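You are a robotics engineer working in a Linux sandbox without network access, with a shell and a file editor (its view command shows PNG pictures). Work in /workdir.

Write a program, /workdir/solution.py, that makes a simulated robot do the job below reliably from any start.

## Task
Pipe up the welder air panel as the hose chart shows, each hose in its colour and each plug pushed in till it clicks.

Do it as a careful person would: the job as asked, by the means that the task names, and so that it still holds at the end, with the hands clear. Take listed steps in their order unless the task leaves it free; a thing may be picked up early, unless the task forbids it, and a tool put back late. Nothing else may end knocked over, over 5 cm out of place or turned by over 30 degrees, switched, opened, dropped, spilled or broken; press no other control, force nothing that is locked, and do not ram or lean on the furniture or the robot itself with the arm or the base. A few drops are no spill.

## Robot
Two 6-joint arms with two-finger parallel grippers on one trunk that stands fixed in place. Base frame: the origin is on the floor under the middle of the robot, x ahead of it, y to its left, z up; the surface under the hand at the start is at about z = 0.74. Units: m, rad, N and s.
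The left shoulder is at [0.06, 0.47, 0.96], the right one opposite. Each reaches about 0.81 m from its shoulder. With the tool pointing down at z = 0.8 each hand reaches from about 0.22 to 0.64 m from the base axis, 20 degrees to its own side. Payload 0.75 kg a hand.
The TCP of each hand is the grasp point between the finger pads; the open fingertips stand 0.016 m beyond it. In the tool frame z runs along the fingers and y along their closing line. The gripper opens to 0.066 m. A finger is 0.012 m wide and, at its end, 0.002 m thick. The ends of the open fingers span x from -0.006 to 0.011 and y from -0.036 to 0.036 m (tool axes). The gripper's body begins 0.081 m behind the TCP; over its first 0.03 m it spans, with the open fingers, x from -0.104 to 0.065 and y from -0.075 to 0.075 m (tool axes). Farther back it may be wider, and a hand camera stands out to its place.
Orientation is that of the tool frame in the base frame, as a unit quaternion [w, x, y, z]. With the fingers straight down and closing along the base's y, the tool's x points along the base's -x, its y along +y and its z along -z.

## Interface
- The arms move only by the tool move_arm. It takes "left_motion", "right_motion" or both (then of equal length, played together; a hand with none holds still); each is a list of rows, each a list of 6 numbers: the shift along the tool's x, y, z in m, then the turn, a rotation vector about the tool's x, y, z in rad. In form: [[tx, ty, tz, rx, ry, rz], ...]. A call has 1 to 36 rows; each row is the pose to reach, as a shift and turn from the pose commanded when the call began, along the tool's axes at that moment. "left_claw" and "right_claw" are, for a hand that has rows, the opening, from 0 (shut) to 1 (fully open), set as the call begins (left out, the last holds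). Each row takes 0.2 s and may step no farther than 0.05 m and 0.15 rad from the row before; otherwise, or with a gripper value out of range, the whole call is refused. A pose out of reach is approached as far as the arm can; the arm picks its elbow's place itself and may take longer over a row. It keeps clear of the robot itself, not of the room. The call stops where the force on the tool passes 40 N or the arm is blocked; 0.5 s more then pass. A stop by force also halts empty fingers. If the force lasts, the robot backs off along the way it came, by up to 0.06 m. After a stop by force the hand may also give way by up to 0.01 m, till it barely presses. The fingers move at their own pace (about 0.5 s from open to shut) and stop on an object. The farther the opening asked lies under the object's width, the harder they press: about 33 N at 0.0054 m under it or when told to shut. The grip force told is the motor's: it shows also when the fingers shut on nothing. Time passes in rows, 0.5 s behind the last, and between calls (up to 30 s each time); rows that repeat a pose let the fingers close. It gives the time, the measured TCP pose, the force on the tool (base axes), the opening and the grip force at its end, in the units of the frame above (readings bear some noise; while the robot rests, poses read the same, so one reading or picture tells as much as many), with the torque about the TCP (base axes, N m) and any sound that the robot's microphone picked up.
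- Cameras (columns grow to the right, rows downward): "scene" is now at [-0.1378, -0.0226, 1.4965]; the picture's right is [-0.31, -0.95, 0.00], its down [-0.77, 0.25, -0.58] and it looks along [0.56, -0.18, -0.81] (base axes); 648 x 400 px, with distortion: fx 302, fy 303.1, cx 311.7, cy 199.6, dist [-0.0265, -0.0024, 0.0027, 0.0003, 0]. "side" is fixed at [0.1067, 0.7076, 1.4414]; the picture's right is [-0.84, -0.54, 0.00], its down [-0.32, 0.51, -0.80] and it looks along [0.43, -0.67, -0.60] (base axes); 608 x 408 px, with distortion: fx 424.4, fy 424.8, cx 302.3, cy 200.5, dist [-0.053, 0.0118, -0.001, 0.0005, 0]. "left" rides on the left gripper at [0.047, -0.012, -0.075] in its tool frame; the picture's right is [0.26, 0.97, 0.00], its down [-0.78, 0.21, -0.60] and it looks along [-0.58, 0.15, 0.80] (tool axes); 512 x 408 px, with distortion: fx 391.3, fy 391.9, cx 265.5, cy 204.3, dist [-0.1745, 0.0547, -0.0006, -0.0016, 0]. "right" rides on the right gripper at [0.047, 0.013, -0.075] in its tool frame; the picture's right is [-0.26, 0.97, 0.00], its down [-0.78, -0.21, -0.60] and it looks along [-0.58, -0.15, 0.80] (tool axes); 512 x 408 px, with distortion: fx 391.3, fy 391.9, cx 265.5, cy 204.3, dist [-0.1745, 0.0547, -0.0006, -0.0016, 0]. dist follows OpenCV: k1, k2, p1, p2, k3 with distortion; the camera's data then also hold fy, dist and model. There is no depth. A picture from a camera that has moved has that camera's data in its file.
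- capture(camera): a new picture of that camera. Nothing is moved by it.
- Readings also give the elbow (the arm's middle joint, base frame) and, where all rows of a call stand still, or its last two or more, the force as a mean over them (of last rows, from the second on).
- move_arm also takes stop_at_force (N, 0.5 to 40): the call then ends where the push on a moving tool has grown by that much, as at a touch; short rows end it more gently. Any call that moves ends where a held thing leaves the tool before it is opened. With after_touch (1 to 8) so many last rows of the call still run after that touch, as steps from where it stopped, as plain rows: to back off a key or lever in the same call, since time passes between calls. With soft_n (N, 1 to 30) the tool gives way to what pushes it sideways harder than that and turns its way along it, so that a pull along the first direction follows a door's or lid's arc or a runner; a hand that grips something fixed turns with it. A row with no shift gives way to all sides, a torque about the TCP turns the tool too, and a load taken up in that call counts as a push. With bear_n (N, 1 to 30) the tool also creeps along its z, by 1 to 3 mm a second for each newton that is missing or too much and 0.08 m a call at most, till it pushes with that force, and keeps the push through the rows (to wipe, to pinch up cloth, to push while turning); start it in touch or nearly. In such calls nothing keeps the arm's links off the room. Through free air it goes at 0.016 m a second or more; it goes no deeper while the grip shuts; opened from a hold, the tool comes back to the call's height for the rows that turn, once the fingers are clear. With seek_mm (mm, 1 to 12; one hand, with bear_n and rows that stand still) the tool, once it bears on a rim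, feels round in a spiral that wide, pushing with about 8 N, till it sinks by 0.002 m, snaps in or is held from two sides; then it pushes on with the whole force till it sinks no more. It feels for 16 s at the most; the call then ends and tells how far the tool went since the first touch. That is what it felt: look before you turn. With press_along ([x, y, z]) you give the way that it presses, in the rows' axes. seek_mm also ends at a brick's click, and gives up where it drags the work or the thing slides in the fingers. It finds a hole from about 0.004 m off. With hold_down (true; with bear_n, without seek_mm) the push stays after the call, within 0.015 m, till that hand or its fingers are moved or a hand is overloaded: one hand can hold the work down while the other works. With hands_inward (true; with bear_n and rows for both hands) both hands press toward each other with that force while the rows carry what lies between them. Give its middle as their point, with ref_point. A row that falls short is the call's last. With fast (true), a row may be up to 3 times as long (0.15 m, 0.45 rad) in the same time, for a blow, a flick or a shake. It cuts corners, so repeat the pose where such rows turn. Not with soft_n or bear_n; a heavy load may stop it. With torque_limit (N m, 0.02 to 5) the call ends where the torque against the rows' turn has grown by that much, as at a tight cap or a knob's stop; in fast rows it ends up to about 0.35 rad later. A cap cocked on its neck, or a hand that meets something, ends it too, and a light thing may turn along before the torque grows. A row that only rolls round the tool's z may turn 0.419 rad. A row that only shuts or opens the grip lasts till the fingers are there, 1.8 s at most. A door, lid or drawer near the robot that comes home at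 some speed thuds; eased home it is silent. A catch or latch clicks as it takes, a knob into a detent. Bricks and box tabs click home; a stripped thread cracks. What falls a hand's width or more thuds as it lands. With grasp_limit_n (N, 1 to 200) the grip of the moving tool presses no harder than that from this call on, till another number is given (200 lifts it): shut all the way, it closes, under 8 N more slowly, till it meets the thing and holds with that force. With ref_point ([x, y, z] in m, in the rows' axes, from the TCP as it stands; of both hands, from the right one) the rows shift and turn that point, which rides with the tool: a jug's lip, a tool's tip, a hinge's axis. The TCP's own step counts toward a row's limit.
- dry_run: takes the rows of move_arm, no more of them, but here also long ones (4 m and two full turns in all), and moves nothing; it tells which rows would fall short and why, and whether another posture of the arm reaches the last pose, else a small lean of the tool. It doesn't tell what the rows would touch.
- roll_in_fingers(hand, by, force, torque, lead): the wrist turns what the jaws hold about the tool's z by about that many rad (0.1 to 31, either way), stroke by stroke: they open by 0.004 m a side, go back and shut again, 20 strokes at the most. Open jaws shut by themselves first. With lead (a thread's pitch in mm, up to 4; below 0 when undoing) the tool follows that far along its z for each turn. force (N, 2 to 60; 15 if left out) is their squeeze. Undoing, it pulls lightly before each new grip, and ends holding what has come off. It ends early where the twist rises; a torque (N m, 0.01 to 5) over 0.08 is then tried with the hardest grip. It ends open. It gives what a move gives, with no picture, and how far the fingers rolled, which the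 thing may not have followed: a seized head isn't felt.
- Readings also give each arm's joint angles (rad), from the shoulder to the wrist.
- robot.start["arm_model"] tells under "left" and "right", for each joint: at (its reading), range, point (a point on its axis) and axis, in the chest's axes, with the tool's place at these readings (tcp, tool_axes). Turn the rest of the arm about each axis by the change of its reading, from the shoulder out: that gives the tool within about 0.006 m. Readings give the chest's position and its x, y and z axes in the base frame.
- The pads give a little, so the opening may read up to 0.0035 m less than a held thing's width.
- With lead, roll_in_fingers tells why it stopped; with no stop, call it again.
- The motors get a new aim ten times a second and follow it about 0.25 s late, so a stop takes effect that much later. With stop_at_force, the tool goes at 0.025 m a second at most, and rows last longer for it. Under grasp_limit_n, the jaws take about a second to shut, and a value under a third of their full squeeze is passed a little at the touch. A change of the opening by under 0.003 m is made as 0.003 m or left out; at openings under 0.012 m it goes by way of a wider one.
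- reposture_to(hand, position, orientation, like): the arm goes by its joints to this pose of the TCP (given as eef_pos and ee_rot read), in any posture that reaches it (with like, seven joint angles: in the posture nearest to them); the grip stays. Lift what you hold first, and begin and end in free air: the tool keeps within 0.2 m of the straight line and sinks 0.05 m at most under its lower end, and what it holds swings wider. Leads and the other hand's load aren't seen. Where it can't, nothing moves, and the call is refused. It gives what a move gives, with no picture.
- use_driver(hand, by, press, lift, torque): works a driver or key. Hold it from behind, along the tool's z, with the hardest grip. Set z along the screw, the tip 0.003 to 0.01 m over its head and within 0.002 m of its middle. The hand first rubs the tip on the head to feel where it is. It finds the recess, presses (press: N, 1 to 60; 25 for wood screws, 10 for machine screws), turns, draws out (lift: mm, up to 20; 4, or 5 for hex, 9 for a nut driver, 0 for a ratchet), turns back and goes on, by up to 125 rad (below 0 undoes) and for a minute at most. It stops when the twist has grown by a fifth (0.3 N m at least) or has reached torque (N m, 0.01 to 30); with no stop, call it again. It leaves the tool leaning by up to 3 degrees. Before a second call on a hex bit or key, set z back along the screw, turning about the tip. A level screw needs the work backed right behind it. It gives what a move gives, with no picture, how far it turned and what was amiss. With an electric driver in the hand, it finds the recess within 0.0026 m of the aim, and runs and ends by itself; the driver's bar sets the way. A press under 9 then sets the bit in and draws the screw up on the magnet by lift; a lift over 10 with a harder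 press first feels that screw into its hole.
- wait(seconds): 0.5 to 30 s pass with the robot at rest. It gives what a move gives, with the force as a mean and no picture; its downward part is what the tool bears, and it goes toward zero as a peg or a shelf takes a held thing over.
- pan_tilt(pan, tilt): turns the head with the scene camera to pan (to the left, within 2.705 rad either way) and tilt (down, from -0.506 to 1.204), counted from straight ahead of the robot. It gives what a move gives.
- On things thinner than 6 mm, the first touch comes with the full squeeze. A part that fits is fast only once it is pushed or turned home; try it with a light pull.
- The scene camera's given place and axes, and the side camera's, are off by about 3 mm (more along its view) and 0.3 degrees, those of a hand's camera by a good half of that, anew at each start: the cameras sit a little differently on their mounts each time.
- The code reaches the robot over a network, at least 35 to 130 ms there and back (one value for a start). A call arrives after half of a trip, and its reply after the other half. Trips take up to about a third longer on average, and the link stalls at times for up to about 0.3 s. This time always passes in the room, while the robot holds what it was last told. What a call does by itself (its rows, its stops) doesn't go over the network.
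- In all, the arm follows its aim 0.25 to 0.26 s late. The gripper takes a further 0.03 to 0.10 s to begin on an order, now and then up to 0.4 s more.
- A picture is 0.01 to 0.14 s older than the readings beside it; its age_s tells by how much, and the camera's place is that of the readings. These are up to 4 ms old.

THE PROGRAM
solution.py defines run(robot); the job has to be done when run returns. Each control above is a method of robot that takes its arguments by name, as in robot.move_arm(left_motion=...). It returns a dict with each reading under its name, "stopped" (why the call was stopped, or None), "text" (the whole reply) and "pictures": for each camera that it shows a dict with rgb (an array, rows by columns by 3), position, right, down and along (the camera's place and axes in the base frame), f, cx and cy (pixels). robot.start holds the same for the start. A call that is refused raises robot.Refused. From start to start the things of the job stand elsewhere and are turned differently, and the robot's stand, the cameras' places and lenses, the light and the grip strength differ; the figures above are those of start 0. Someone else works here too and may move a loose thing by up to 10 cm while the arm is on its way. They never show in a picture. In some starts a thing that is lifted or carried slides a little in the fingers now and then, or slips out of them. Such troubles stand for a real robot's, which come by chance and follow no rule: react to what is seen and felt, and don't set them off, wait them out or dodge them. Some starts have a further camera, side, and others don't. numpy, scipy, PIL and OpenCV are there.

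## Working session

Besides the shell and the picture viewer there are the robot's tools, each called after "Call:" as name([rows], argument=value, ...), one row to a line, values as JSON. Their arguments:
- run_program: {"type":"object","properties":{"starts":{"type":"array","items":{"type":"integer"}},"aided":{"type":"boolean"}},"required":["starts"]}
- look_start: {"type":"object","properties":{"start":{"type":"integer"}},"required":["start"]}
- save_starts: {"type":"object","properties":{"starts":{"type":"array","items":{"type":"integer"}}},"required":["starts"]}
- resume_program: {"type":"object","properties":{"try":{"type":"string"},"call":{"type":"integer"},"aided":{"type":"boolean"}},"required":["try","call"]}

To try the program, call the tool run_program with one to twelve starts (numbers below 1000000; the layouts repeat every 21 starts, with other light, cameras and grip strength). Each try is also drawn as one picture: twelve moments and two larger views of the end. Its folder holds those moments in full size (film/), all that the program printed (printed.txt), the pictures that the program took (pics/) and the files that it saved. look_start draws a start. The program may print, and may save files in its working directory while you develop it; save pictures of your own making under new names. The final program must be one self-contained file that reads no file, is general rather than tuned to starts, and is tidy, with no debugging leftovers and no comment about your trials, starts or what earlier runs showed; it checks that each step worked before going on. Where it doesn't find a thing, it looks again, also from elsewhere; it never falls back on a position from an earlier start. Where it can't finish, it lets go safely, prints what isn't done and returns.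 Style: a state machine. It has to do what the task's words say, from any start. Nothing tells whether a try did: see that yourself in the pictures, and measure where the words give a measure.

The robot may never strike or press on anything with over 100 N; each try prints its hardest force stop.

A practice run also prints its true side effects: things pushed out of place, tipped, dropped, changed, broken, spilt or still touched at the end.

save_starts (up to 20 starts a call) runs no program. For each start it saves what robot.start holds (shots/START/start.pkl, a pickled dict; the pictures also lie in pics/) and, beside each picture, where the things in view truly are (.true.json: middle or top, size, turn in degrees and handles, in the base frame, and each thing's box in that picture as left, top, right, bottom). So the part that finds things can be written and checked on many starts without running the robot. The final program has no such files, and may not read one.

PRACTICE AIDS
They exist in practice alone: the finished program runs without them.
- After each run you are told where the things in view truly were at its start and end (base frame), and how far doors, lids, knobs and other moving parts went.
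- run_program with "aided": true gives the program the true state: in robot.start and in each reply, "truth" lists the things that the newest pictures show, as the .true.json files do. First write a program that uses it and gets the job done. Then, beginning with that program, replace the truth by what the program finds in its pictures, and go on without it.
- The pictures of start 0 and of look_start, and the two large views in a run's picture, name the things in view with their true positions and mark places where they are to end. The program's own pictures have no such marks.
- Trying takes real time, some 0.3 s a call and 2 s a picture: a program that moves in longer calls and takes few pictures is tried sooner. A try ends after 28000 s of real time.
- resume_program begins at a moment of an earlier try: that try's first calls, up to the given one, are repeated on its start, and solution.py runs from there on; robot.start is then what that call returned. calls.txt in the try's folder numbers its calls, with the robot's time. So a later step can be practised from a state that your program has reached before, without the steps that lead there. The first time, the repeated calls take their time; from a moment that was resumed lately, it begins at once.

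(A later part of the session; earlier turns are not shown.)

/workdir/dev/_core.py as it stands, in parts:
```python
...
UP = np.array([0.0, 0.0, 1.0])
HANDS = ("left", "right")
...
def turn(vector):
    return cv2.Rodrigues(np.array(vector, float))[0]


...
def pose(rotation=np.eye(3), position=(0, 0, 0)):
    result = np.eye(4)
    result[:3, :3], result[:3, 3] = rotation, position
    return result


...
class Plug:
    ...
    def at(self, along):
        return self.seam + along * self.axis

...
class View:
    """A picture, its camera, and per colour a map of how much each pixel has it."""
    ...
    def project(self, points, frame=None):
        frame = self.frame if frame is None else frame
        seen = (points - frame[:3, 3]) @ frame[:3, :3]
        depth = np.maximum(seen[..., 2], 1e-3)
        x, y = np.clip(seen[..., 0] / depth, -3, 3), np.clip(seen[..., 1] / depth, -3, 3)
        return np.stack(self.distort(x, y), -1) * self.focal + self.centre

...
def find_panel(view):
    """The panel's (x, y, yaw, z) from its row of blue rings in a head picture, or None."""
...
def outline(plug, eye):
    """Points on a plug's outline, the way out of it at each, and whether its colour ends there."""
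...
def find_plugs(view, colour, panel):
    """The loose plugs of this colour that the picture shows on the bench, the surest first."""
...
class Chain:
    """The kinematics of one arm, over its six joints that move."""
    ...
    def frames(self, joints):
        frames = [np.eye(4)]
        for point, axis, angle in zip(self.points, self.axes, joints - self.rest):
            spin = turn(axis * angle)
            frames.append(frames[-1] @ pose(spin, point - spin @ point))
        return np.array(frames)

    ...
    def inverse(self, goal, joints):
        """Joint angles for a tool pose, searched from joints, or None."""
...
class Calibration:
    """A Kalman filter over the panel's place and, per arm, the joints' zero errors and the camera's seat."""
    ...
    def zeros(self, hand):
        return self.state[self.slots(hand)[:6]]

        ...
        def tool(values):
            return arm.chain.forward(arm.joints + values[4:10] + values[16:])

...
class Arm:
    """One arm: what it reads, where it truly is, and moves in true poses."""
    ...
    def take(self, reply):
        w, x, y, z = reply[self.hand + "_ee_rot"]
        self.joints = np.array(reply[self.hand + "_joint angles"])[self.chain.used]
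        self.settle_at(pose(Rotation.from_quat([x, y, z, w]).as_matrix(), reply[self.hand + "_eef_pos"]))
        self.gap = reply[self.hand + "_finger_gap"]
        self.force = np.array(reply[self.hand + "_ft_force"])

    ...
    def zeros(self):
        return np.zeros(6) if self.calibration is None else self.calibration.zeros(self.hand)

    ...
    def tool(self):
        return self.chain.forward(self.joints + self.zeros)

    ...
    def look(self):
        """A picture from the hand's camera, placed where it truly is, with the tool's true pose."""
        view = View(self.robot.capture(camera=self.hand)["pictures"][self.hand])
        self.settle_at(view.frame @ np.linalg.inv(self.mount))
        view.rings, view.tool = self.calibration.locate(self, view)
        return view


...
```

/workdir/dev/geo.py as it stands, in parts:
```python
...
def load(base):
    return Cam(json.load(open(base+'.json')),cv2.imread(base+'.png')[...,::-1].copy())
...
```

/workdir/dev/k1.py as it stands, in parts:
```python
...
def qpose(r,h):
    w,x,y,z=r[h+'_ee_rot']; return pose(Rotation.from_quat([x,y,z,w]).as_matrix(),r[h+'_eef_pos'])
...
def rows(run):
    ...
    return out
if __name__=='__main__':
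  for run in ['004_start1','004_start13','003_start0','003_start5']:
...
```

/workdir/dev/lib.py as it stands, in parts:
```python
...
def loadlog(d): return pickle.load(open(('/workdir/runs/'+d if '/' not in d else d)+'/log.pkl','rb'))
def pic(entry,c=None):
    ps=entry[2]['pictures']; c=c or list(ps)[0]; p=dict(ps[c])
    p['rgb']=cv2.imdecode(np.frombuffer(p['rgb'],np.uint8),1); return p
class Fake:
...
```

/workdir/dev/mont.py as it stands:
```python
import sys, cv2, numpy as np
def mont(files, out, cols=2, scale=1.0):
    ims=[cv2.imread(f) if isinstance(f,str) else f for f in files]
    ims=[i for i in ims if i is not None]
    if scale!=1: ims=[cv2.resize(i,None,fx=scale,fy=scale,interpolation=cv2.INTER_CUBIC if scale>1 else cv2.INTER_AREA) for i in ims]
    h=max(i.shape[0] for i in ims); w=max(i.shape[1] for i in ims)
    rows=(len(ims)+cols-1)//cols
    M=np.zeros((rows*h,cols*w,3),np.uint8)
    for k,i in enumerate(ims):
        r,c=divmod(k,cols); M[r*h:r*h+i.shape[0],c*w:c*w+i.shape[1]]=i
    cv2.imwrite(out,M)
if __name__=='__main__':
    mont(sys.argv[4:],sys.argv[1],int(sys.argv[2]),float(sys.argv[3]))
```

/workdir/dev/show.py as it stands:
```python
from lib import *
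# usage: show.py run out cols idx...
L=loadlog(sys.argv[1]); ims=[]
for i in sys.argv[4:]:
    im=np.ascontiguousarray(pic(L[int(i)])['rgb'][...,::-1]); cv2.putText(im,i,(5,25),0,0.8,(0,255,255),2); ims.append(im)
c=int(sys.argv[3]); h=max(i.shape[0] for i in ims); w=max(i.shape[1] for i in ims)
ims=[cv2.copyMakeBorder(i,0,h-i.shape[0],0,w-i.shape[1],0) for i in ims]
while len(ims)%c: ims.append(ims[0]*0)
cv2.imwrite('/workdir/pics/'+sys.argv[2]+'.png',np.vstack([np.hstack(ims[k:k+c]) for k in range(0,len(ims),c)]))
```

View /workdir/pics/a.png

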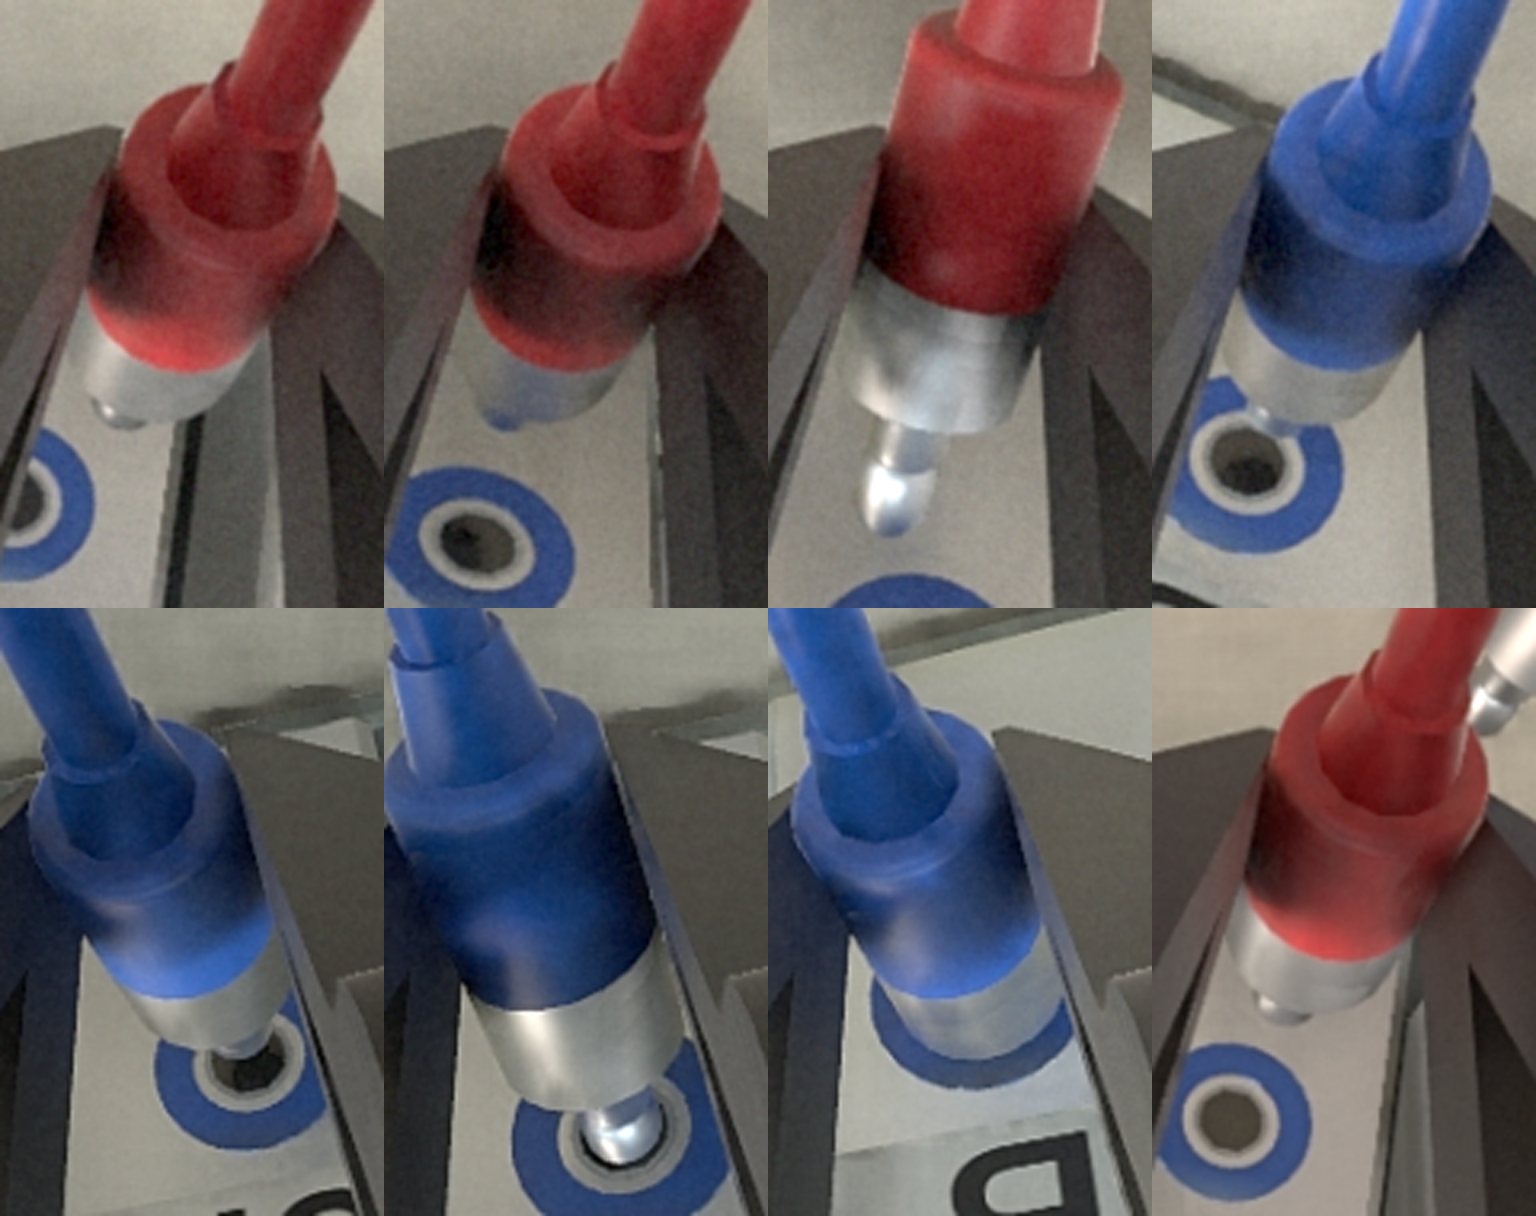

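```bash
cd /workdir/dev; cat > k2.py <<'E'
from k1 import *
o=rows('004_start1')
for h,lo,hi in (('left',15,33),('left',62,78),('right',112,129)):
  for i,q,d,tau,dq in o[h]:
    if lo<=i<=hi: print(i,'d',np.round(1000*d).astype(int),'dq',np.round(1000*dq).astype(int),'tau',np.round(-tau,1))
  print(np.round(q,2))
import json
t=json.load(open(glob.glob('/workdir/shots/1/pics/*scene.true.json')[0])); print([x for x in (t if isinstance(t,list) else t['things']) if 'plug' in x['name']][:3])
st=loadlog('004_start1')[0][2]; print(st['arm_model']['left'])
E
python k2.py
```

```text
15 d [ 3 -3  7  2 -2  2] dq [ 4 -1  1  3 -2 -5] tau [ 0.7  2.4  1.9  0.2 -0.7 -0. ]
17 d [  7  -6 -15   3  -9  -2] dq [ 204   -3 -249  814  125 -776] tau [ 3.2 -0.  -3.4 -0.1 -2.4  0. ]
19 d [ -3  -5  -6 -11  -4   9] dq [ -14   36 -101  186   31 -213] tau [-0.   0.1 -2.3 -0.2 -0.9  0. ]
21 d [ -2  -7 -11   3   5   1] dq [ -95  126 -358  640  473 -629] tau [-0.2 -1.1 -3.5 -0.1 -1.9  0. ]
23 d [ 14 -48   5 -28 -14  21] dq [  63  -74  304 -567 -456  549] tau [-0.4 -0.9  2.3  0.1  1.2 -0. ]
24 d [ -1 -29 -25 -24 -18   2] dq [ 13  -2 -16  15   5 -20] tau [-0.9 -5.1 -8.3 -1.2 -2.9 -0. ]
25 d [-25 -13 -30 -28 -13   6] dq [ -1  34 -19   4  -2 -31] tau [-4.4 -1.6 -9.4 -1.8 -3.2 -0.1]
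26 d [-31 -42 -34 -21 -12   0] dq [  0   1 -16  38  27 -16] tau [ -5.4  -6.2 -11.4  -2.   -3.2   0.2]
27 d [-34 -45 -47 -35 -23  -2] dq [ -2   0  -9  19   7 -19] tau [ -5.   -6.9 -14.2  -2.5  -4.7  -0. ]
28 d [-33 -25 -36 -35 -19   8] dq [ -7  42 -31  15   3 -31] tau [ -4.4  -5.6 -12.   -2.   -4.1  -0. ]
30 d [ -4 -26 -12  10  -2 -11] dq [-29   1 -24 -44 -17  19] tau [ 0.6 -0.8 -1.4 -0.1 -0.7 -0. ]
31 d [  3 -48   9   0   3  -6] dq [  36 -152  109   54   71  -28] tau [-0.6 -0.8  2.   0.2  1.5  0. ]
33 d [ -3 -30  -4   4  15   1] dq [ -77 -535  281  499  481 -493] tau [-0.2 -0.   2.4  0.   1.7  0. ]
[-0.01 -0.32  2.23 -0.    1.25  0.03]
63 d [ -3  -4 -12   2  -2  -6] dq [-142  -15 -200  843  -86 -638] tau [-0.4  0.6 -1.9 -0.2 -0.6 -0.1]
65 d [ -6  -2 -18  16  10 -14] dq [ -79   58 -211  944  275 -960] tau [-0.6 -0.4 -2.7 -0.  -1.3  0. ]
67 d [  5  -5   2 -11 -11   5] dq [   6    2   31 -112 -103   99] tau [-0.1  2.   1.7 -0.1  0.5 -0.1]
69 d [ -2  -5 -13   9   3  -6] dq [ -50   66 -193  206  299 -169] tau [-0.6 -0.6 -3.1  0.  -1.7  0. ]
70 d [ -5  -7 -13  -5  -7   2] dq [ -3  34 -29  -4  25  -7] tau [-1.1 -0.2 -4.2 -0.2 -2.5 -0.1]
71 d [ -9 -14 -31 -12 -18   4] dq [-2  4 -9  7 13  5] tau [-1.7 -2.5 -7.8 -0.1 -4.5 -0.1]
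72 d [-16 -12 -33  -4 -29 -13] dq [  2  28 -22  -8  12   4] tau [ -3.   -2.2 -11.   -0.5  -6.5  -0.2]
73 d [-11 -38 -20  -7 -18  -5] dq [ -9   1 -37   3 -11 -11] tau [-1.7 -2.9 -4.5 -0.3 -2.5 -0.1]
74 d [-14  10 -27  -7   5  16] dq [ -2   3 -18  -2  24 -23] tau [-2.2  2.2 -4.5 -0.2 -3.   0.2]
[-0.01 -0.32  2.23 -0.    1.25  0.03]
113 d [ -1  -3 -10 -18  -2  18] dq [  367   -84  -112  1281   143 -1026] tau [ 0.1  0.4 -1.5 -0.2 -0.7 -0.1]
115 d [ -5  -3 -14   5   1 -11] dq [ -31   37  -85  276   43 -324] tau [ 0.2 -0.2 -2.2 -0.2 -0.7  0. ]
117 d [ -3  -6 -13   6   5  -5] dq [-15  18 -36  61   7 -85] tau [-0.2  0.2 -2.1 -0.1 -0.7  0. ]
119 d [  0  -6  -9 -24  -5  25] dq [-11  15 -30  49   3 -25] tau [-0.3 -0.4 -2.6 -0.2 -1.   0. ]
120 d [ -8  -1 -15 -20  -4  12] dq [ -2  26 -20   5  15 -48] tau [-1.   0.8 -4.  -0.4 -1.5 -0. ]
121 d [ -9 -11 -22 -37 -16  23] dq [ -4  11 -16  50  10 -42] tau [-1.3 -0.7 -7.9 -0.8 -3.1 -0. ]
122 d [-17 -17 -32 -24 -25   2] dq [  2   7 -10  -3  13   7] tau [ -2.3  -2.4 -11.4  -1.2  -4.2  -0. ]
123 d [-16  -7 -26 -34 -24   5] dq [ -5  21 -26  10   6 -36] tau [-2.2  1.  -8.  -1.2 -3.7 -0.3]
124 d [-17 -34 -42 -24 -22   8] dq [ -4  -1  -5  37   4 -26] tau [ -1.9  -6.9 -13.5  -1.2  -4.9   0.1]
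126 d [ -1 -33 -12 -12  -5   2] dq [-16  -1 -30 -12 -17   5] tau [ 0.1 -1.7 -1.5 -0.2 -0.6 -0.1]
127 d [  4 -46   6  -4   5  -3] dq [  30 -161  102   77   82  -54] tau [-0.3 -1.3  1.6  0.1  1.2  0. ]
129 d [  1 -35 -12   4   5  -5] dq [ 171 -341   46  393  594 -203] tau [ 0.3 -1.6 -1.1  0.2  0.2  0. ]
[-0.   -0.36  2.22  0.03  1.23 -0.06]
[{'name': 'blue hose plug', 'centre': [0.426, 0.26, 0.748], 'size': [0.016, 0.016, 0.054], 'yaw': -106.0, 'tilt': 90, 'foot_top_z': [0.74, 0.756], 'box': [233, 223, 245, 239]}, {'name': 'blue hose plug', 'centre': [0.413, 0.214, 0.748], 'size': [0.016, 0.016, 0.054], 'yaw': -106.0, 'tilt': 90, 'foot_top_z': [0.74, 0.756], 'box': [249, 228, 260, 246]}, {'name': 'red hose plug', 'centre': [0.463, 0.418, 0.748], 'size': [0.016, 0.016, 0.054], 'yaw': -81.0, 'tilt': 90, 'foot_top_z': [0.74, 0.756], 'box': [183, 208, 190, 223]}]
{'at': [0.88244, 0.1693, 0.0, 1.4303, -0.00035, 1.55422, 0.88034], 'range': [[-3.05433, 3.05433], [-1.81514, 1.22173], [0.0, 0.0], [0.03491, 3.10669], [-3.05433, 3.05433], [-1.8326, 2.19911], [-3.05433, 3.05433]], 'point': [[0.06, 0.47, -0.048], [0.06, 0.47, 0.0], [0.06, 0.47, 0.0], [0.1294, 0.3856, 0.2857], [0.2564, 0.2312, 0.2799], [0.3199, 0.154, 0.277], [0.3191, 0.1551, 0.1723]], 'axis': [[0.0, 0.0, -1.0], [0.7722, 0.6353, 0.0], [0.0, 0.0, 0.0], [0.7722, 0.6353, 0.0], [-0.6351, 0.7719, 0.0289], [0.7723, 0.6353, 0.0003], [0.0076, -0.0098, 0.9999]], 'slides': [False, False, False, False, False, False, False], 'tcp': [0.3185, 0.156, 0.0773], 'tool_axes': [[-1.0, 0.0012, 0.0068], [0.0012, 1.0, 0.0098], [-0.0068, 0.0098, -0.9999]]}
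```

```bash
cd /workdir/dev; cat > k3.py <<'E'
from k1 import *
for run in ['004_start1','004_start13']:
    o=rows(run)
    for h in HANDS:
        D=np.array([x[2] for x in o[h]]); T=-np.array([x[3] for x in o[h]]); Q=np.array([x[1] for x in o[h]]); DQ=np.array([x[4] for x in o[h]])
        print(run,h)
        for j in range(6):
            m=(np.abs(DQ[:,j])>0.0035)&(np.abs(DQ[:,j])<0.15)&(np.abs(D[:,j])<0.06)
            A=np.column_stack([T[m,j],np.sign(DQ[m,j]),np.ones(m.sum())])
            c=least_squares(lambda c:A@c-1000*D[m,j],np.zeros(3),loss='soft_l1',f_scale=2).x
            free=m&(np.abs(T[:,2])<3.6)
            print('   j',j+1,'n',m.sum(),'mrad/Nm %.1f  sign %.1f  off %.1f  mad %.1f'%(*c,np.median(np.abs(A@c-1000*D[m,j]))),' free: d+ %.0f d- %.0f tau+ %.1f tau- %.1f'%tuple([np.median(x[free&(s*DQ[:,j]>0),j]) for x in (1000*D,T) for s in (1,-1)]))
E
python k3.py 2>/dev/null; python show.py 004_start13 a 4 61 63 65 67 168 170 172 49 2>&1 | tail -1; grep -n "capture\|JOB" ../runs/004_start13/trace.txt | awk '{printf "%s %s %s; ", $2,$3,$4}' | sed 's/capture//g'
```

```text
004_start1 left
   j 1 n 27 mrad/Nm 4.4  sign 3.8  off -0.4  mad 2.4  free: d+ 3 d- -4 tau+ -0.1 tau- -0.1
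   j 2 n 23 mrad/Nm 3.6  sign 15.5  off -19.7  mad 1.7  free: d+ -2 d- -41 tau+ 0.4 tau- -0.9
   j 3 n 29 mrad/Nm 2.5  sign 0.5  off -6.3  mad 2.9  free: d+ 0 d- -12 tau+ 2.0 tau- -2.1
   j 4 n 24 mrad/Nm 14.0  sign -0.7  off -1.3  mad 5.1  free: d+ 0 d- -3 tau+ -0.1 tau- -0.1
   j 5 n 29 mrad/Nm 4.4  sign 1.4  off 0.7  mad 3.1  free: d+ 5 d- -3 tau+ -0.1 tau- -0.7
   j 6 n 26 mrad/Nm 27.8  sign -1.7  off 0.4  mad 6.1  free: d+ -2 d- 2 tau+ -0.0 tau- -0.0
004_start1 right
   j 1 n 21 mrad/Nm 4.9  sign 2.4  off -1.1  mad 2.6  free: d+ 1 d- -3 tau+ -0.0 tau- 0.1
   j 2 n 20 mrad/Nm 3.8  sign 14.5  off -20.9  mad 2.4  free: d+ -3 d- -43 tau+ 0.7 tau- -0.9
   j 3 n 28 mrad/Nm 2.4  sign 0.5  off -6.3  mad 2.1  free: d+ -5 d- -11 tau+ 0.3 tau- -1.5
   j 4 n 22 mrad/Nm 30.2  sign 0.2  off 2.1  mad 8.5  free: d+ 3 d- 0 tau+ -0.0 tau- -0.1
   j 5 n 22 mrad/Nm 5.2  sign 1.4  off 0.1  mad 2.5  free: d+ 3 d- -5 tau+ -0.2 tau- -0.6
   j 6 n 21 mrad/Nm -28.6  sign 1.0  off -2.2  mad 6.4  free: d+ -2 d- -5 tau+ -0.1 tau- 0.0
004_start13 left
   j 1 n 29 mrad/Nm 4.6  sign 2.7  off -1.9  mad 2.1  free: d+ 1 d- -4 tau+ -0.1 tau- 0.1
   j 2 n 29 mrad/Nm 3.4  sign 16.1  off -20.2  mad 4.0  free: d+ -3 d- -48 tau+ 0.6 tau- -0.2
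   j 3 n 34 mrad/Nm 2.8  sign 0.9  off -5.2  mad 3.1  free: d+ -8 d- -12 tau+ 1.3 tau- -1.9
   j 4 n 26 mrad/Nm 16.8  sign 0.4  off 0.7  mad 3.9  free: d+ 2 d- -5 tau+ -0.1 tau- -0.3
   j 5 n 31 mrad/Nm 3.5  sign 1.5  off 0.9  mad 3.5  free: d+ 5 d- -3 tau+ 0.3 tau- -0.9
   j 6 n 31 mrad/Nm 50.4  sign 0.5  off -0.9  mad 4.2  free: d+ -2 d- 0 tau+ 0.0 tau- 0.0
004_start13 right
   j 1 n 15 mrad/Nm 5.5  sign 3.5  off -0.0  mad 1.3  free: d+ 4 d- -3 tau+ 0.1 tau- 0.2
   j 2 n 17 mrad/Nm 3.5  sign 14.0  off -16.4  mad 2.9  free: d+ -1 d- -39 tau+ 0.6 tau- -1.6
   j 3 n 20 mrad/Nm 1.9  sign 3.5  off -4.8  mad 2.0  free: d+ 3 d- -14 tau+ 2.5 tau- -2.0
   j 4 n 16 mrad/Nm 16.3  sign -3.4  off -4.0  mad 2.4  free: d+ -4 d- -1 tau+ -0.0 tau- -0.1
   j 5 n 22 mrad/Nm 4.8  sign 2.3  off 1.7  mad 2.9  free: d+ 10 d- -3 tau+ 1.0 tau- -0.5
   j 6 n 16 mrad/Nm 35.9  sign -2.3  off 0.0  mad 4.6  free: d+ 2 d- 5 tau+ 0.0 tau- 0.0
IndexError: list index out of range
#4  scene; #6  left; #8  left; left 2 red; #10  left; #12  left; #16  left; #18  left; #20  left; #22  left; #29  left; #32  left; #34  left; left 1 red; #36  left; #38  left; #42  left; #44  left; #46  left; #48  left; #50  left; #54  left; #56  left; left 3 blue; #58  left; #60  left; #64  left; #66  left; #68  left; #70  left; #77  left; #80  left; #82  left; left 0 blue; #84  left; #88  right; #90  right; right 14 blue; #92  right; #94  right; #98  right; #100  right; #102  right; #104  right; #111  right; #114  right; #116  right; right 13 blue; #118  right; #120  right; #124  right; #126  right; #128  right; #130  right; #132  right; #136  right; #138  right; right 15 red; #140  right; #142  right; #146  right; #148  right; #150  right; #152  right; #159  right; #162  right; #164  right; right 12 red; #166  right; #168  right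; #171  right; #173  right; #175  right; #177  right; #179  right; #183  right; #185  scene; 
```

```bash
cd /workdir/dev; python show.py 004_start13 a 3 60 64 66 168 171 173 120 124 50; sed -n '/JOB left 3/,/#66/p;/JOB right 13/,/#126/p;/JOB right 12/,/#173/p' ../runs/004_start13/trace.txt | cut -c1-150
```

```text
JOB left 3 blue [0.4828 0.1237 0.7475] yaw -7 pitch 2 s 0.94
   move l [0.429 0.13  0.797] err [-1.1 -1.1 -0.5] q [ 2  1 -2 10  1 -4] way [ 1  1  1 -1 -1  1] F [ 1.1 -1.5  2.3] t 67.6
  #58 capture left 
   blue [0.4837 0.1239 0.7478] yaw -8 pitch 2 s 0.90 2
   move l [0.445 0.129 0.783] err [ 3.7 -2.   4.2] q [ -2  -2  -8 -10   1 -12] way [-1  1 -1 -1 -1 -1] F [-3.6  4.5  3.5] t 68.8
  #60 capture left 
   blue [0.4824 0.1238 0.7485] yaw -8 pitch 2 s 0.92 2
   move l [0.469 0.126 0.76 ] err [ 1.9 -0.6  1.3] q [-2  0 -3 -8 -2  9] way [-1  1 -1 -1 -1  1] F [-5.6  5.9  4.9] t 70.2
   move l [0.469 0.126 0.76 ] err [1.5 0.3 0.2] q [-2  2 -2 -8 -1  7] way [ 1  0  1  1  1 -1] F [ 4.7 -3.9  4.7] t 71.0
   gap 0.0204
  #64 capture left 
   held [-1.5 -2.1  2. ] [0.3 1.6] score 0.90 found 0.95 rings 1
   move l [0.481 0.115 0.802] err [-0.7 -0.6 -1.4] q [ 3  4 -5  1  9  2] way [-1  1 -1  1 -1 -1] F [-7.5  4.6  2.5] t 79.4
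  #66 capture left 
JOB right 13 blue [ 0.5198 -0.4183  0.748 ] yaw 12 pitch 1 s 0.90
   move r [ 0.467 -0.429  0.799] err [-26.7 -21.4  15.4] q [-120  -96   68 -539  138  299] way [-1  1 -1  1 -1 -1] F [-6.7 -0.2  3. ] t 143.8
  #118 capture right 
   blue [ 0.5195 -0.4175  0.7484] yaw 12 pitch 1 s 0.90 2
   move r [ 0.482 -0.426  0.784] err [-29.3 -19.   14. ] q [-111  -93   85 -653  114  421] way [ 1  1 -1  1 -1 -1] F [-8.   0.9  4.5] t 145.0
  #120 capture right 
   blue [ 0.52   -0.4174  0.7484] yaw 12 pitch 3 s 0.90 2
   move r [ 0.507 -0.42   0.76 ] err [-29.5 -15.1  12.9] q [ -86  -86  101 -450  109  242] way [ 1  1 -1  1  1 -1] F [-6.9 -1.7  4.8] t 147.0
   move r [ 0.507 -0.42   0.76 ] err [-30.8 -16.9  11.6] q [ -89  -84  100 -508  105  293] way [ 1  1 -1  1 -1 -1] F [-6.4 -1.2  5. ] t 148.0
   gap 0.0
  #124 capture right 
   held [-0.5 -0.2 -0.1] [0.1 0.5] score -0.20 found 0.00 rings 0
   move r [ 0.481 -0.355  0.803] err [-36.4 -20.3  12.6] q [ -72 -129  157  230 -111 -417] way [-1  1 -1 -1 -1  1] F [-7.9 -1.1  4. ] t 152.2
  #126 capture right 
JOB right 12 red [ 0.4609 -0.3182  0.7482] yaw 46 pitch -2 s 0.93
   move r [ 0.424 -0.356  0.802] err [-2.1  2.2 -3.3] q [  7   9  -6 -38   4  39] way [-1  1 -1  1  1 -1] F [-4.7  0.9  3. ] t 215.3
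  #166 capture right 
   red [ 0.4619 -0.3154  0.7486] yaw 39 pitch -6 s 0.84 4
   move r [ 0.433 -0.339  0.789] err [-6.   0.3 -3.8] q [ 3  3 11  8  3 -7] way [ 1  1 -1 -1 -1  1] F [-6.8 -3.   2.7] t 216.6
  #168 capture right 
   red [ 0.4591 -0.3181  0.7506] yaw 40 pitch -13 s 0.86 3
   move r [ 0.449 -0.327  0.762] err [-1.3 -0.2 -1.2] q [ 2  1  2 -3 -5  3] way [ 1  1 -1  1 -1 -1] F [-6.3 -3.5  4.8] t 218.2
   gap 0.0132
  #171 capture right 
   held [ 3.6 -0.2  2.6] [ 0.6 12.6] score 0.13 found 0.24 rings 1
   move r [ 0.481 -0.316  0.802] err [ 2.2 -2.5 -1.3] q [  -6    6  -12 -631    2  636] way [-1  1 -1  1  1 -1] F [-7.5 -0.2  3.6] t 223.0
  #173 capture right 
```

View /workdir/pics/a.png

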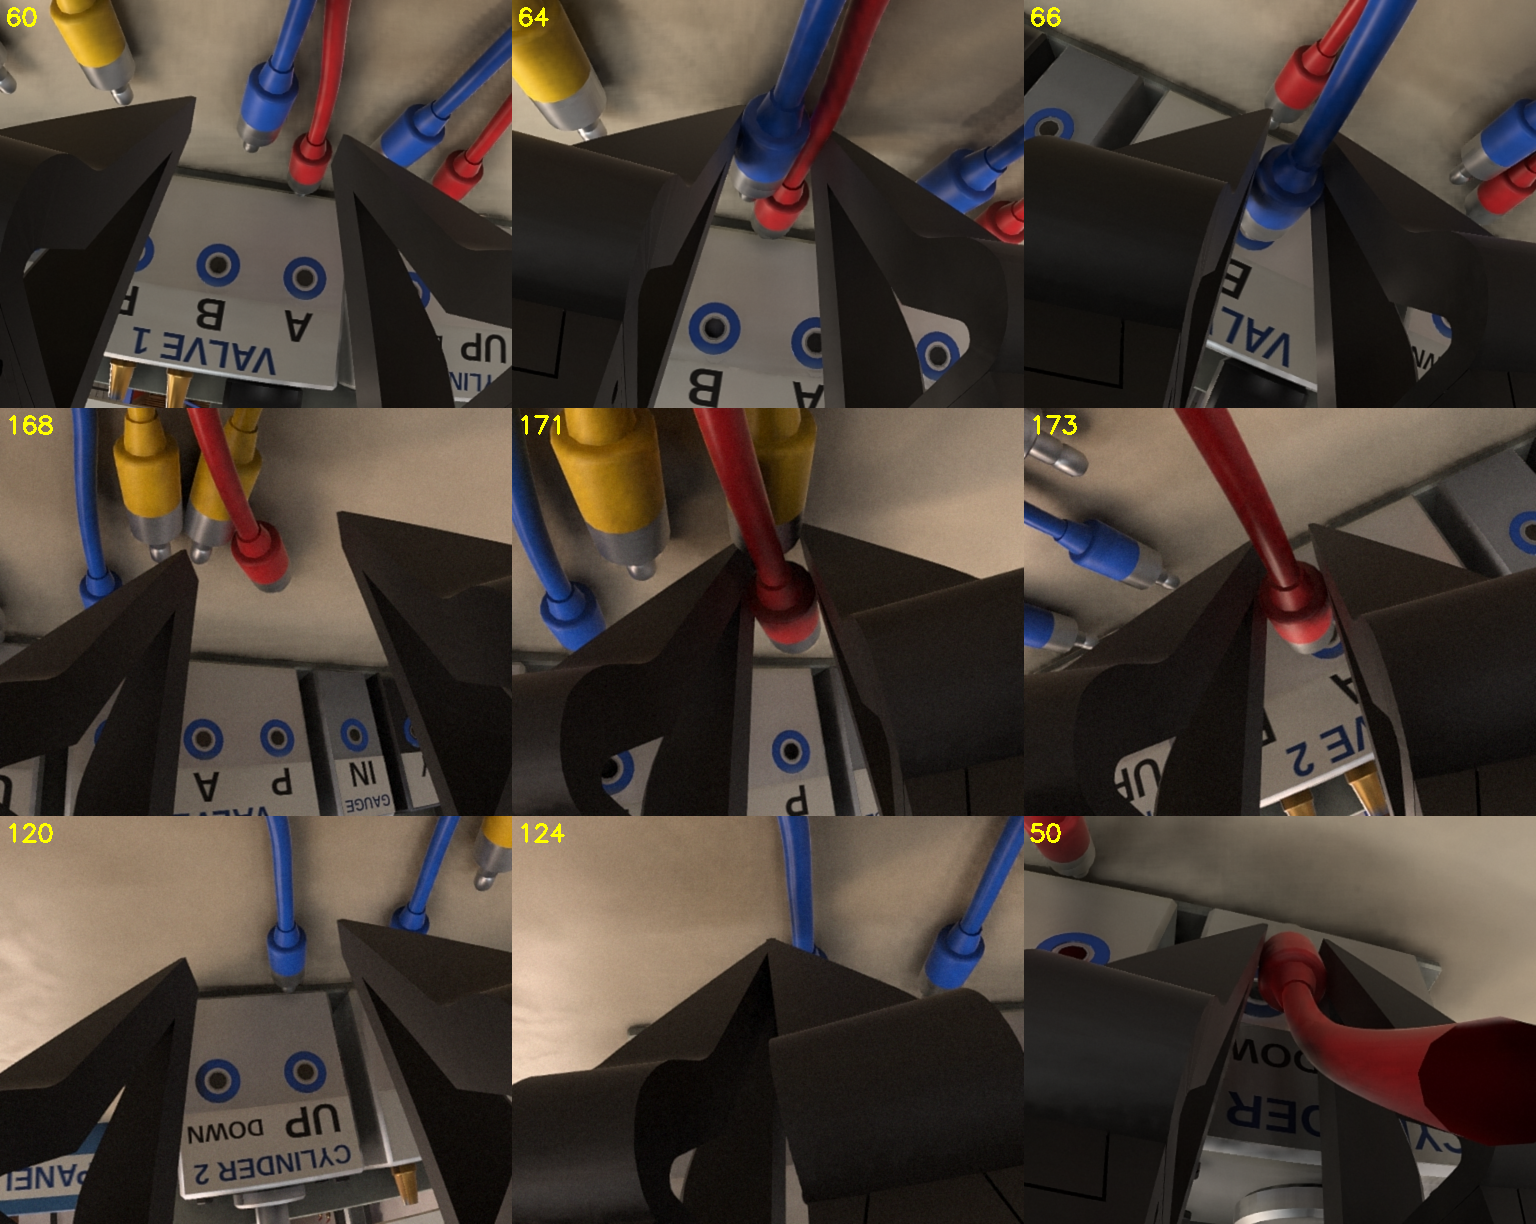

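```bash
cd /workdir/dev; cat > replay.py <<'E'
from lib import *
def replay(run, cb, hands=HANDS):
    """Re-runs the calibration over a log; cb(i, arm, view) per hand picture."""
    L=loadlog(run); st=dict(L[0][2]); st['pictures']={c:pic(L[0],c) for c in st['pictures']}
    arms={h:Arm(Fake(st),h) for h in HANDS}; cal=None
    for i,(n,kw,r) in enumerate(L):
        if n=='capture':
            if kw['camera']=='scene':
                if cal is None:
                    cal=Calibration(find_panel(View(pic(L[i]))))
                    for a in arms.values(): a.calibration=cal
            elif kw['camera'] in hands:
                a=arms[kw['camera']]; p=pic(L[i])
                a.robot.capture=lambda camera,p=p:{'pictures':{camera:p}}
                cb(i,a,a.look())
        elif 'left_eef_pos' in r and i:
            for a in arms.values(): a.take(r)
    return cal
if __name__=='__main__':
    for run in sys.argv[1:]:
        V={}
        def cb(i,a,v): v.maps={}; v.rgb=(v.rgb*255).round().astype(np.uint8); v.open=v.open.astype(np.uint8); v.gap=a.gap; v.hand=a.hand; v.panel=a.calibration.panel; V[i]=v
        cal=replay(run,cb); print(run,cal.state); pickle.dump(V,open('/workdir/runs/%s/views.pkl'%run,'wb'))
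E
python replay.py 004_start1 004_start13; cat >> lib.py <<'E'
def views(run):
    V=pickle.load(open('/workdir/runs/%s/views.pkl'%run,'rb'))
    class D(dict):
        def __getitem__(s,i):
            import copy; v=copy.copy(dict.__getitem__(s,i)); v.rgb=v.rgb.astype(np.float32)/255; v.open=v.open.astype(np.float32); v.maps={}; return v
    return D(V)
def crop(view,centre,half=(70,95),k=3):
    c=np.round(centre).astype(int); im=(np.clip(view.rgb[...,::-1]*1.3,0,1)**0.75*255).astype(np.uint8)
    im=cv2.copyMakeBorder(im,200,200,200,200,0)[c[1]+200-half[1]:c[1]+200+half[1],c[0]+200-half[0]:c[0]+200+half[0]]
    im=cv2.resize(im,None,fx=k,fy=k,interpolation=cv2.INTER_CUBIC); o=c-np.array(half)
    def dot(us,col,r=8):
        for u in np.reshape(us,(-1,2)): cv2.circle(im,tuple(np.round(((u-o+.5)*k-.5)*8).astype(int).tolist()),r,col,-1,cv2.LINE_AA,3)
    return im,dot
E
cat > z2.py <<'E'
from lib import *
V=views('004_start1'); W=views('004_start13'); ims=[]
for v,c in ((V[182],'red'),(V[186],'red'),(V[59],'blue'),(W[64],'yellow'),(W[171],'yellow'),(V[32],'red')):
    for p in find_plugs(v,c,v.panel)[:1]:
        print(p.seam,p.axis,p.score); im,dot=crop(v,view_c:=v.project(p.at(0.002)),(62,72),4)
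        pts,_,cc=outline(p,v.eye); dot(v.project(pts),(255,255,0)); ims.append(im)
mont(ims,'../pics/a.png',3)
E
python z2.py
```

```text
004_start1 [ 0.5465 -0.0079 -0.0121  0.7913  0.0112 -0.0025 -0.0027  0.0045 -0.0033 -0.0311  0.0005 -0.0003  0.     -0.0013  0.0002  0.0001 -0.0038 -0.0018  0.0072 -0.0245  0.0301
  0.0555 -0.0012  0.0021 -0.0005  0.0005  0.0002  0.0002]
004_start13 [ 0.5524 -0.0999 -0.0001  0.7914  0.0075 -0.0005 -0.0023 -0.0225 -0.0034 -0.0013  0.0008 -0.     -0.0033 -0.0017 -0.0024  0.     -0.0088  0.0016 -0.006   0.02    0.0036
  0.0168  0.0006  0.0015  0.0009 -0.0023 -0.0038  0.    ]
[ 0.444  -0.1845  0.7498] [ 0.6939  0.7069 -0.1369] 0.9998619656171649
[ 0.4444 -0.1859  0.7508] [ 0.6934  0.7046 -0.1507] 0.9816146373748779
[0.4163 0.212  0.7482] [ 0.9595 -0.2787  0.0405] 0.9086320140284876
[0.4579 0.0722 0.7494] [0.9981 0.0615 0.006 ] 0.7242617097106717
[ 0.4394 -0.3619  0.7502] [0.9495 0.313  0.0232] 0.7260618049908301
[0.5262 0.2754 0.7482] [0.9748 0.2211 0.0305] 0.8028571376044835
```

View /workdir/pics/a.png

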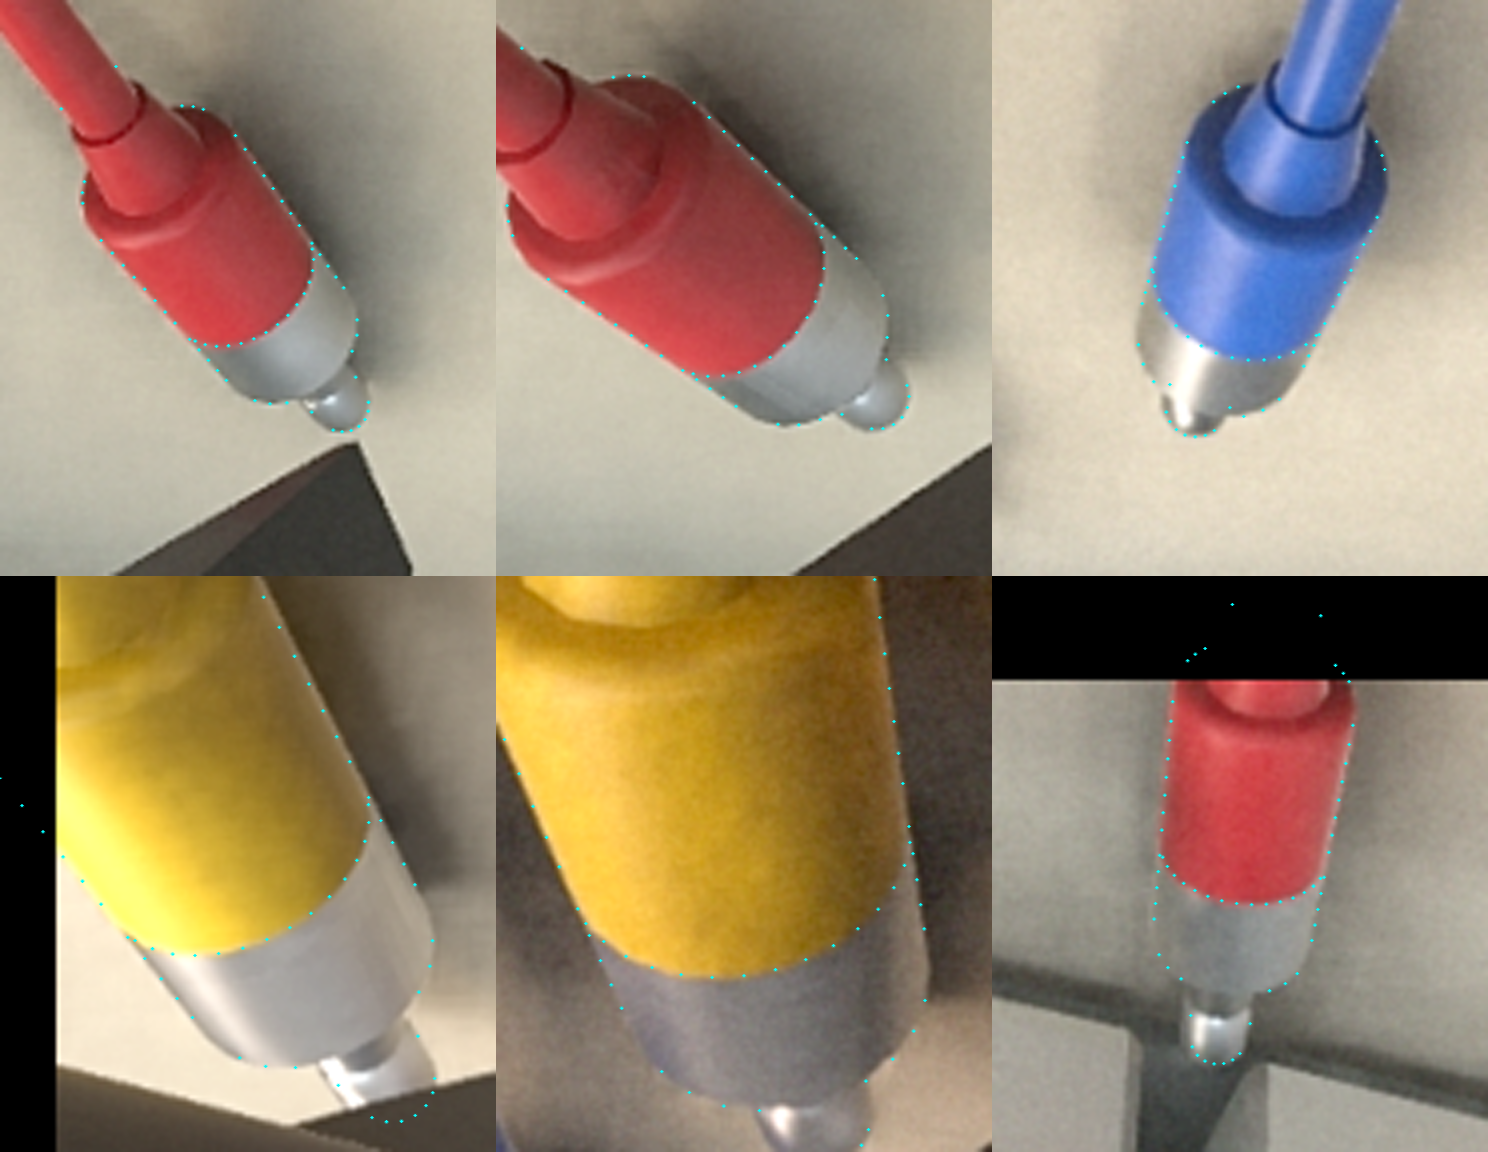

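```bash
cd /workdir/dev; cat > k4.py <<'E'
from k1 import *
def rows2(run):
    L=loadlog(run); st=L[0][2]; out=[]
    for h in HANDS:
        ch=Chain(st['arm_model'][h],st); aim=qpose(st,h); ok=True; qprev=ch.rest
        for i,(n,kw,r) in enumerate(L):
            path=None
            if n=='reposture_to' and kw['hand']==h:
                w,x,y,z=kw['orientation']; aim=pose(Rotation.from_quat([x,y,z,w]).as_matrix(),kw['position']); ok=True
            elif n=='move_arm' and h+'_motion' in kw:
                path=[aim]+[aim@pose(turn(s[3:]),s[:3]) for s in np.array(kw[h+'_motion'])]; aim=path[-1]
                if 'reach' in r['text'] or 'bear_n' in kw or r['stopped']: ok=False
                if 'now the measured' in r['text']: aim=qpose(r,h); ok=False
            else: continue
            q=ch.inverse(qpose(r,h),np.array(r[h+'_joint angles'])[ch.used])
            if q is None: continue
            F=np.array(r[h+'_ft_force'])
            if ok and abs(q[4])>0.3 and np.linalg.norm(F)<13.5:
                qc=ch.inverse(aim,q)
                if path is not None:
                    qb=ch.inverse(path[-2],q); last=qc-qb if qb is not None else 0*q
                else: last=q-qprev
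                fr=ch.frames(q); pts=np.einsum("jab,jb->ja",fr[:-1,:3,:3],ch.points)+fr[:-1,:3,3]
                axes=np.einsum("jab,jb->ja",fr[:-1,:3,:3],ch.axes); tool=fr[-1]@ch.tool
                m=lambda j,p: np.cross(p-pts[j],-UP)@axes[j]
                hand=tool[:3,3]-0.12*tool[:3,2]
                g=[[m(j,pts[2]),m(j,pts[4]),m(j,hand)] for j in range(6)]
                out.append((qc-q,last,q-qprev,np.array(g),q,n=='reposture_to'))
            qprev=q
    return out
if __name__=='__main__':
    R=sum([rows2(r) for r in sys.argv[1:]],[])
    D,LA,DQ,G,Q,JU=[np.array(c) for c in zip(*R)]; D=D*1000; print(len(D))
    for j in range(6):
        for s in (1,-1):
            m=(s*LA[:,j]>0.003)&(s*DQ[:,j]>0.006)
            cols=[np.ones(len(D))]+([G[:,j,0],G[:,j,2]] if j==1 else [G[:,j,2]] if j else [np.abs(G[:,1,2])])+[np.minimum(np.abs(LA[:,j]),0.1)]
            A=np.column_stack(cols)[m]; c=least_squares(lambda c:A@c-D[m,j],np.zeros(A.shape[1]),loss='soft_l1',f_scale=2).x
            print('j',j+1,s,'n',m.sum(),'median %.1f mad %.1f'%(np.median(D[m,j]),np.median(np.abs(D[m,j]-np.median(D[m,j])))),'coef',np.round(c,1),'mad %.1f'%np.median(np.abs(A@c-D[m,j])),'g range',np.round(np.percentile(G[m,j,2],[10,90]),2))
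E
python k4.py 004_start1 004_start13 003_start0 003_start1 003_start5 002_start0
```

```text
Traceback (most recent call last):
  File "/workdir/dev/k4.py", line 32, in <module>
    R=sum([rows2(r) for r in sys.argv[1:]],[])
           ~~~~~^^^
  File "/workdir/dev/k4.py", line 3, in rows2
    L=loadlog(run); st=L[0][2]; out=[]
  File "/workdir/dev/lib.py", line 8, in loadlog
    def loadlog(d): return pickle.load(open(('/workdir/runs/'+d if '/' not in d else d)+'/log.pkl','rb'))
                                       ~~~~^^^^^^^^^^^^^^^^^^^^^^^^^^^^^^^^^^^^^^^^^^^^^^^^^^^^^^^^^^^^^
FileNotFoundError: [Errno 2] No such file or directory: '/workdir/runs/002_start0/log.pkl'
```

```bash
cd /workdir/dev; python k4.py 004_start1 004_start13 003_start0 003_start1 003_start5
```

```text
167
j 1 1 n 34 median 4.2 mad 2.8 coef [ 12.5 -23.1  31.7] mad 2.5 g range [0. 0.]
j 1 -1 n 43 median -4.4 mad 1.5 coef [ -3.4  -1.3 -13. ] mad 1.5 g range [0. 0.]
j 2 1 n 49 median -2.5 mad 2.9 coef [ -3.5 -47.8  20.2  25.9] mad 2.2 g range [0.31 0.49]
j 2 -1 n 39 median -40.2 mad 7.2 coef [ -31.3 -120.1   27.   -51.7] mad 2.2 g range [0.24 0.49]
j 3 1 n 36 median 3.1 mad 3.0 coef [  8.2 -31.9  57.8] mad 3.0 g range [0.21 0.28]
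j 3 -1 n 49 median -13.4 mad 4.4 coef [  4.4 -63.7 -75.3] mad 2.8 g range [0.19 0.28]
j 4 1 n 40 median 4.2 mad 3.3 coef [  0.1 130.   85.9] mad 3.7 g range [-0.01  0.02]
j 4 -1 n 32 median -5.9 mad 7.7 coef [   0.3 -179.7 -135.6] mad 4.0 g range [-0.01  0.02]
j 5 1 n 53 median 7.8 mad 3.1 coef [  4.6 -42.1  58. ] mad 2.8 g range [-0.    0.03]
j 5 -1 n 32 median -5.0 mad 2.4 coef [  -4.3 -136.3  -13.3] mad 2.8 g range [-0.02  0.01]
j 6 1 n 41 median 4.4 mad 5.3 coef [     0.4 -15083.      75.8] mad 5.7 g range [-0.  0.]
j 6 -1 n 44 median -4.4 mad 5.6 coef [     -2.2 -242818.9     -62. ] mad 5.2 g range [-0.  0.]
```

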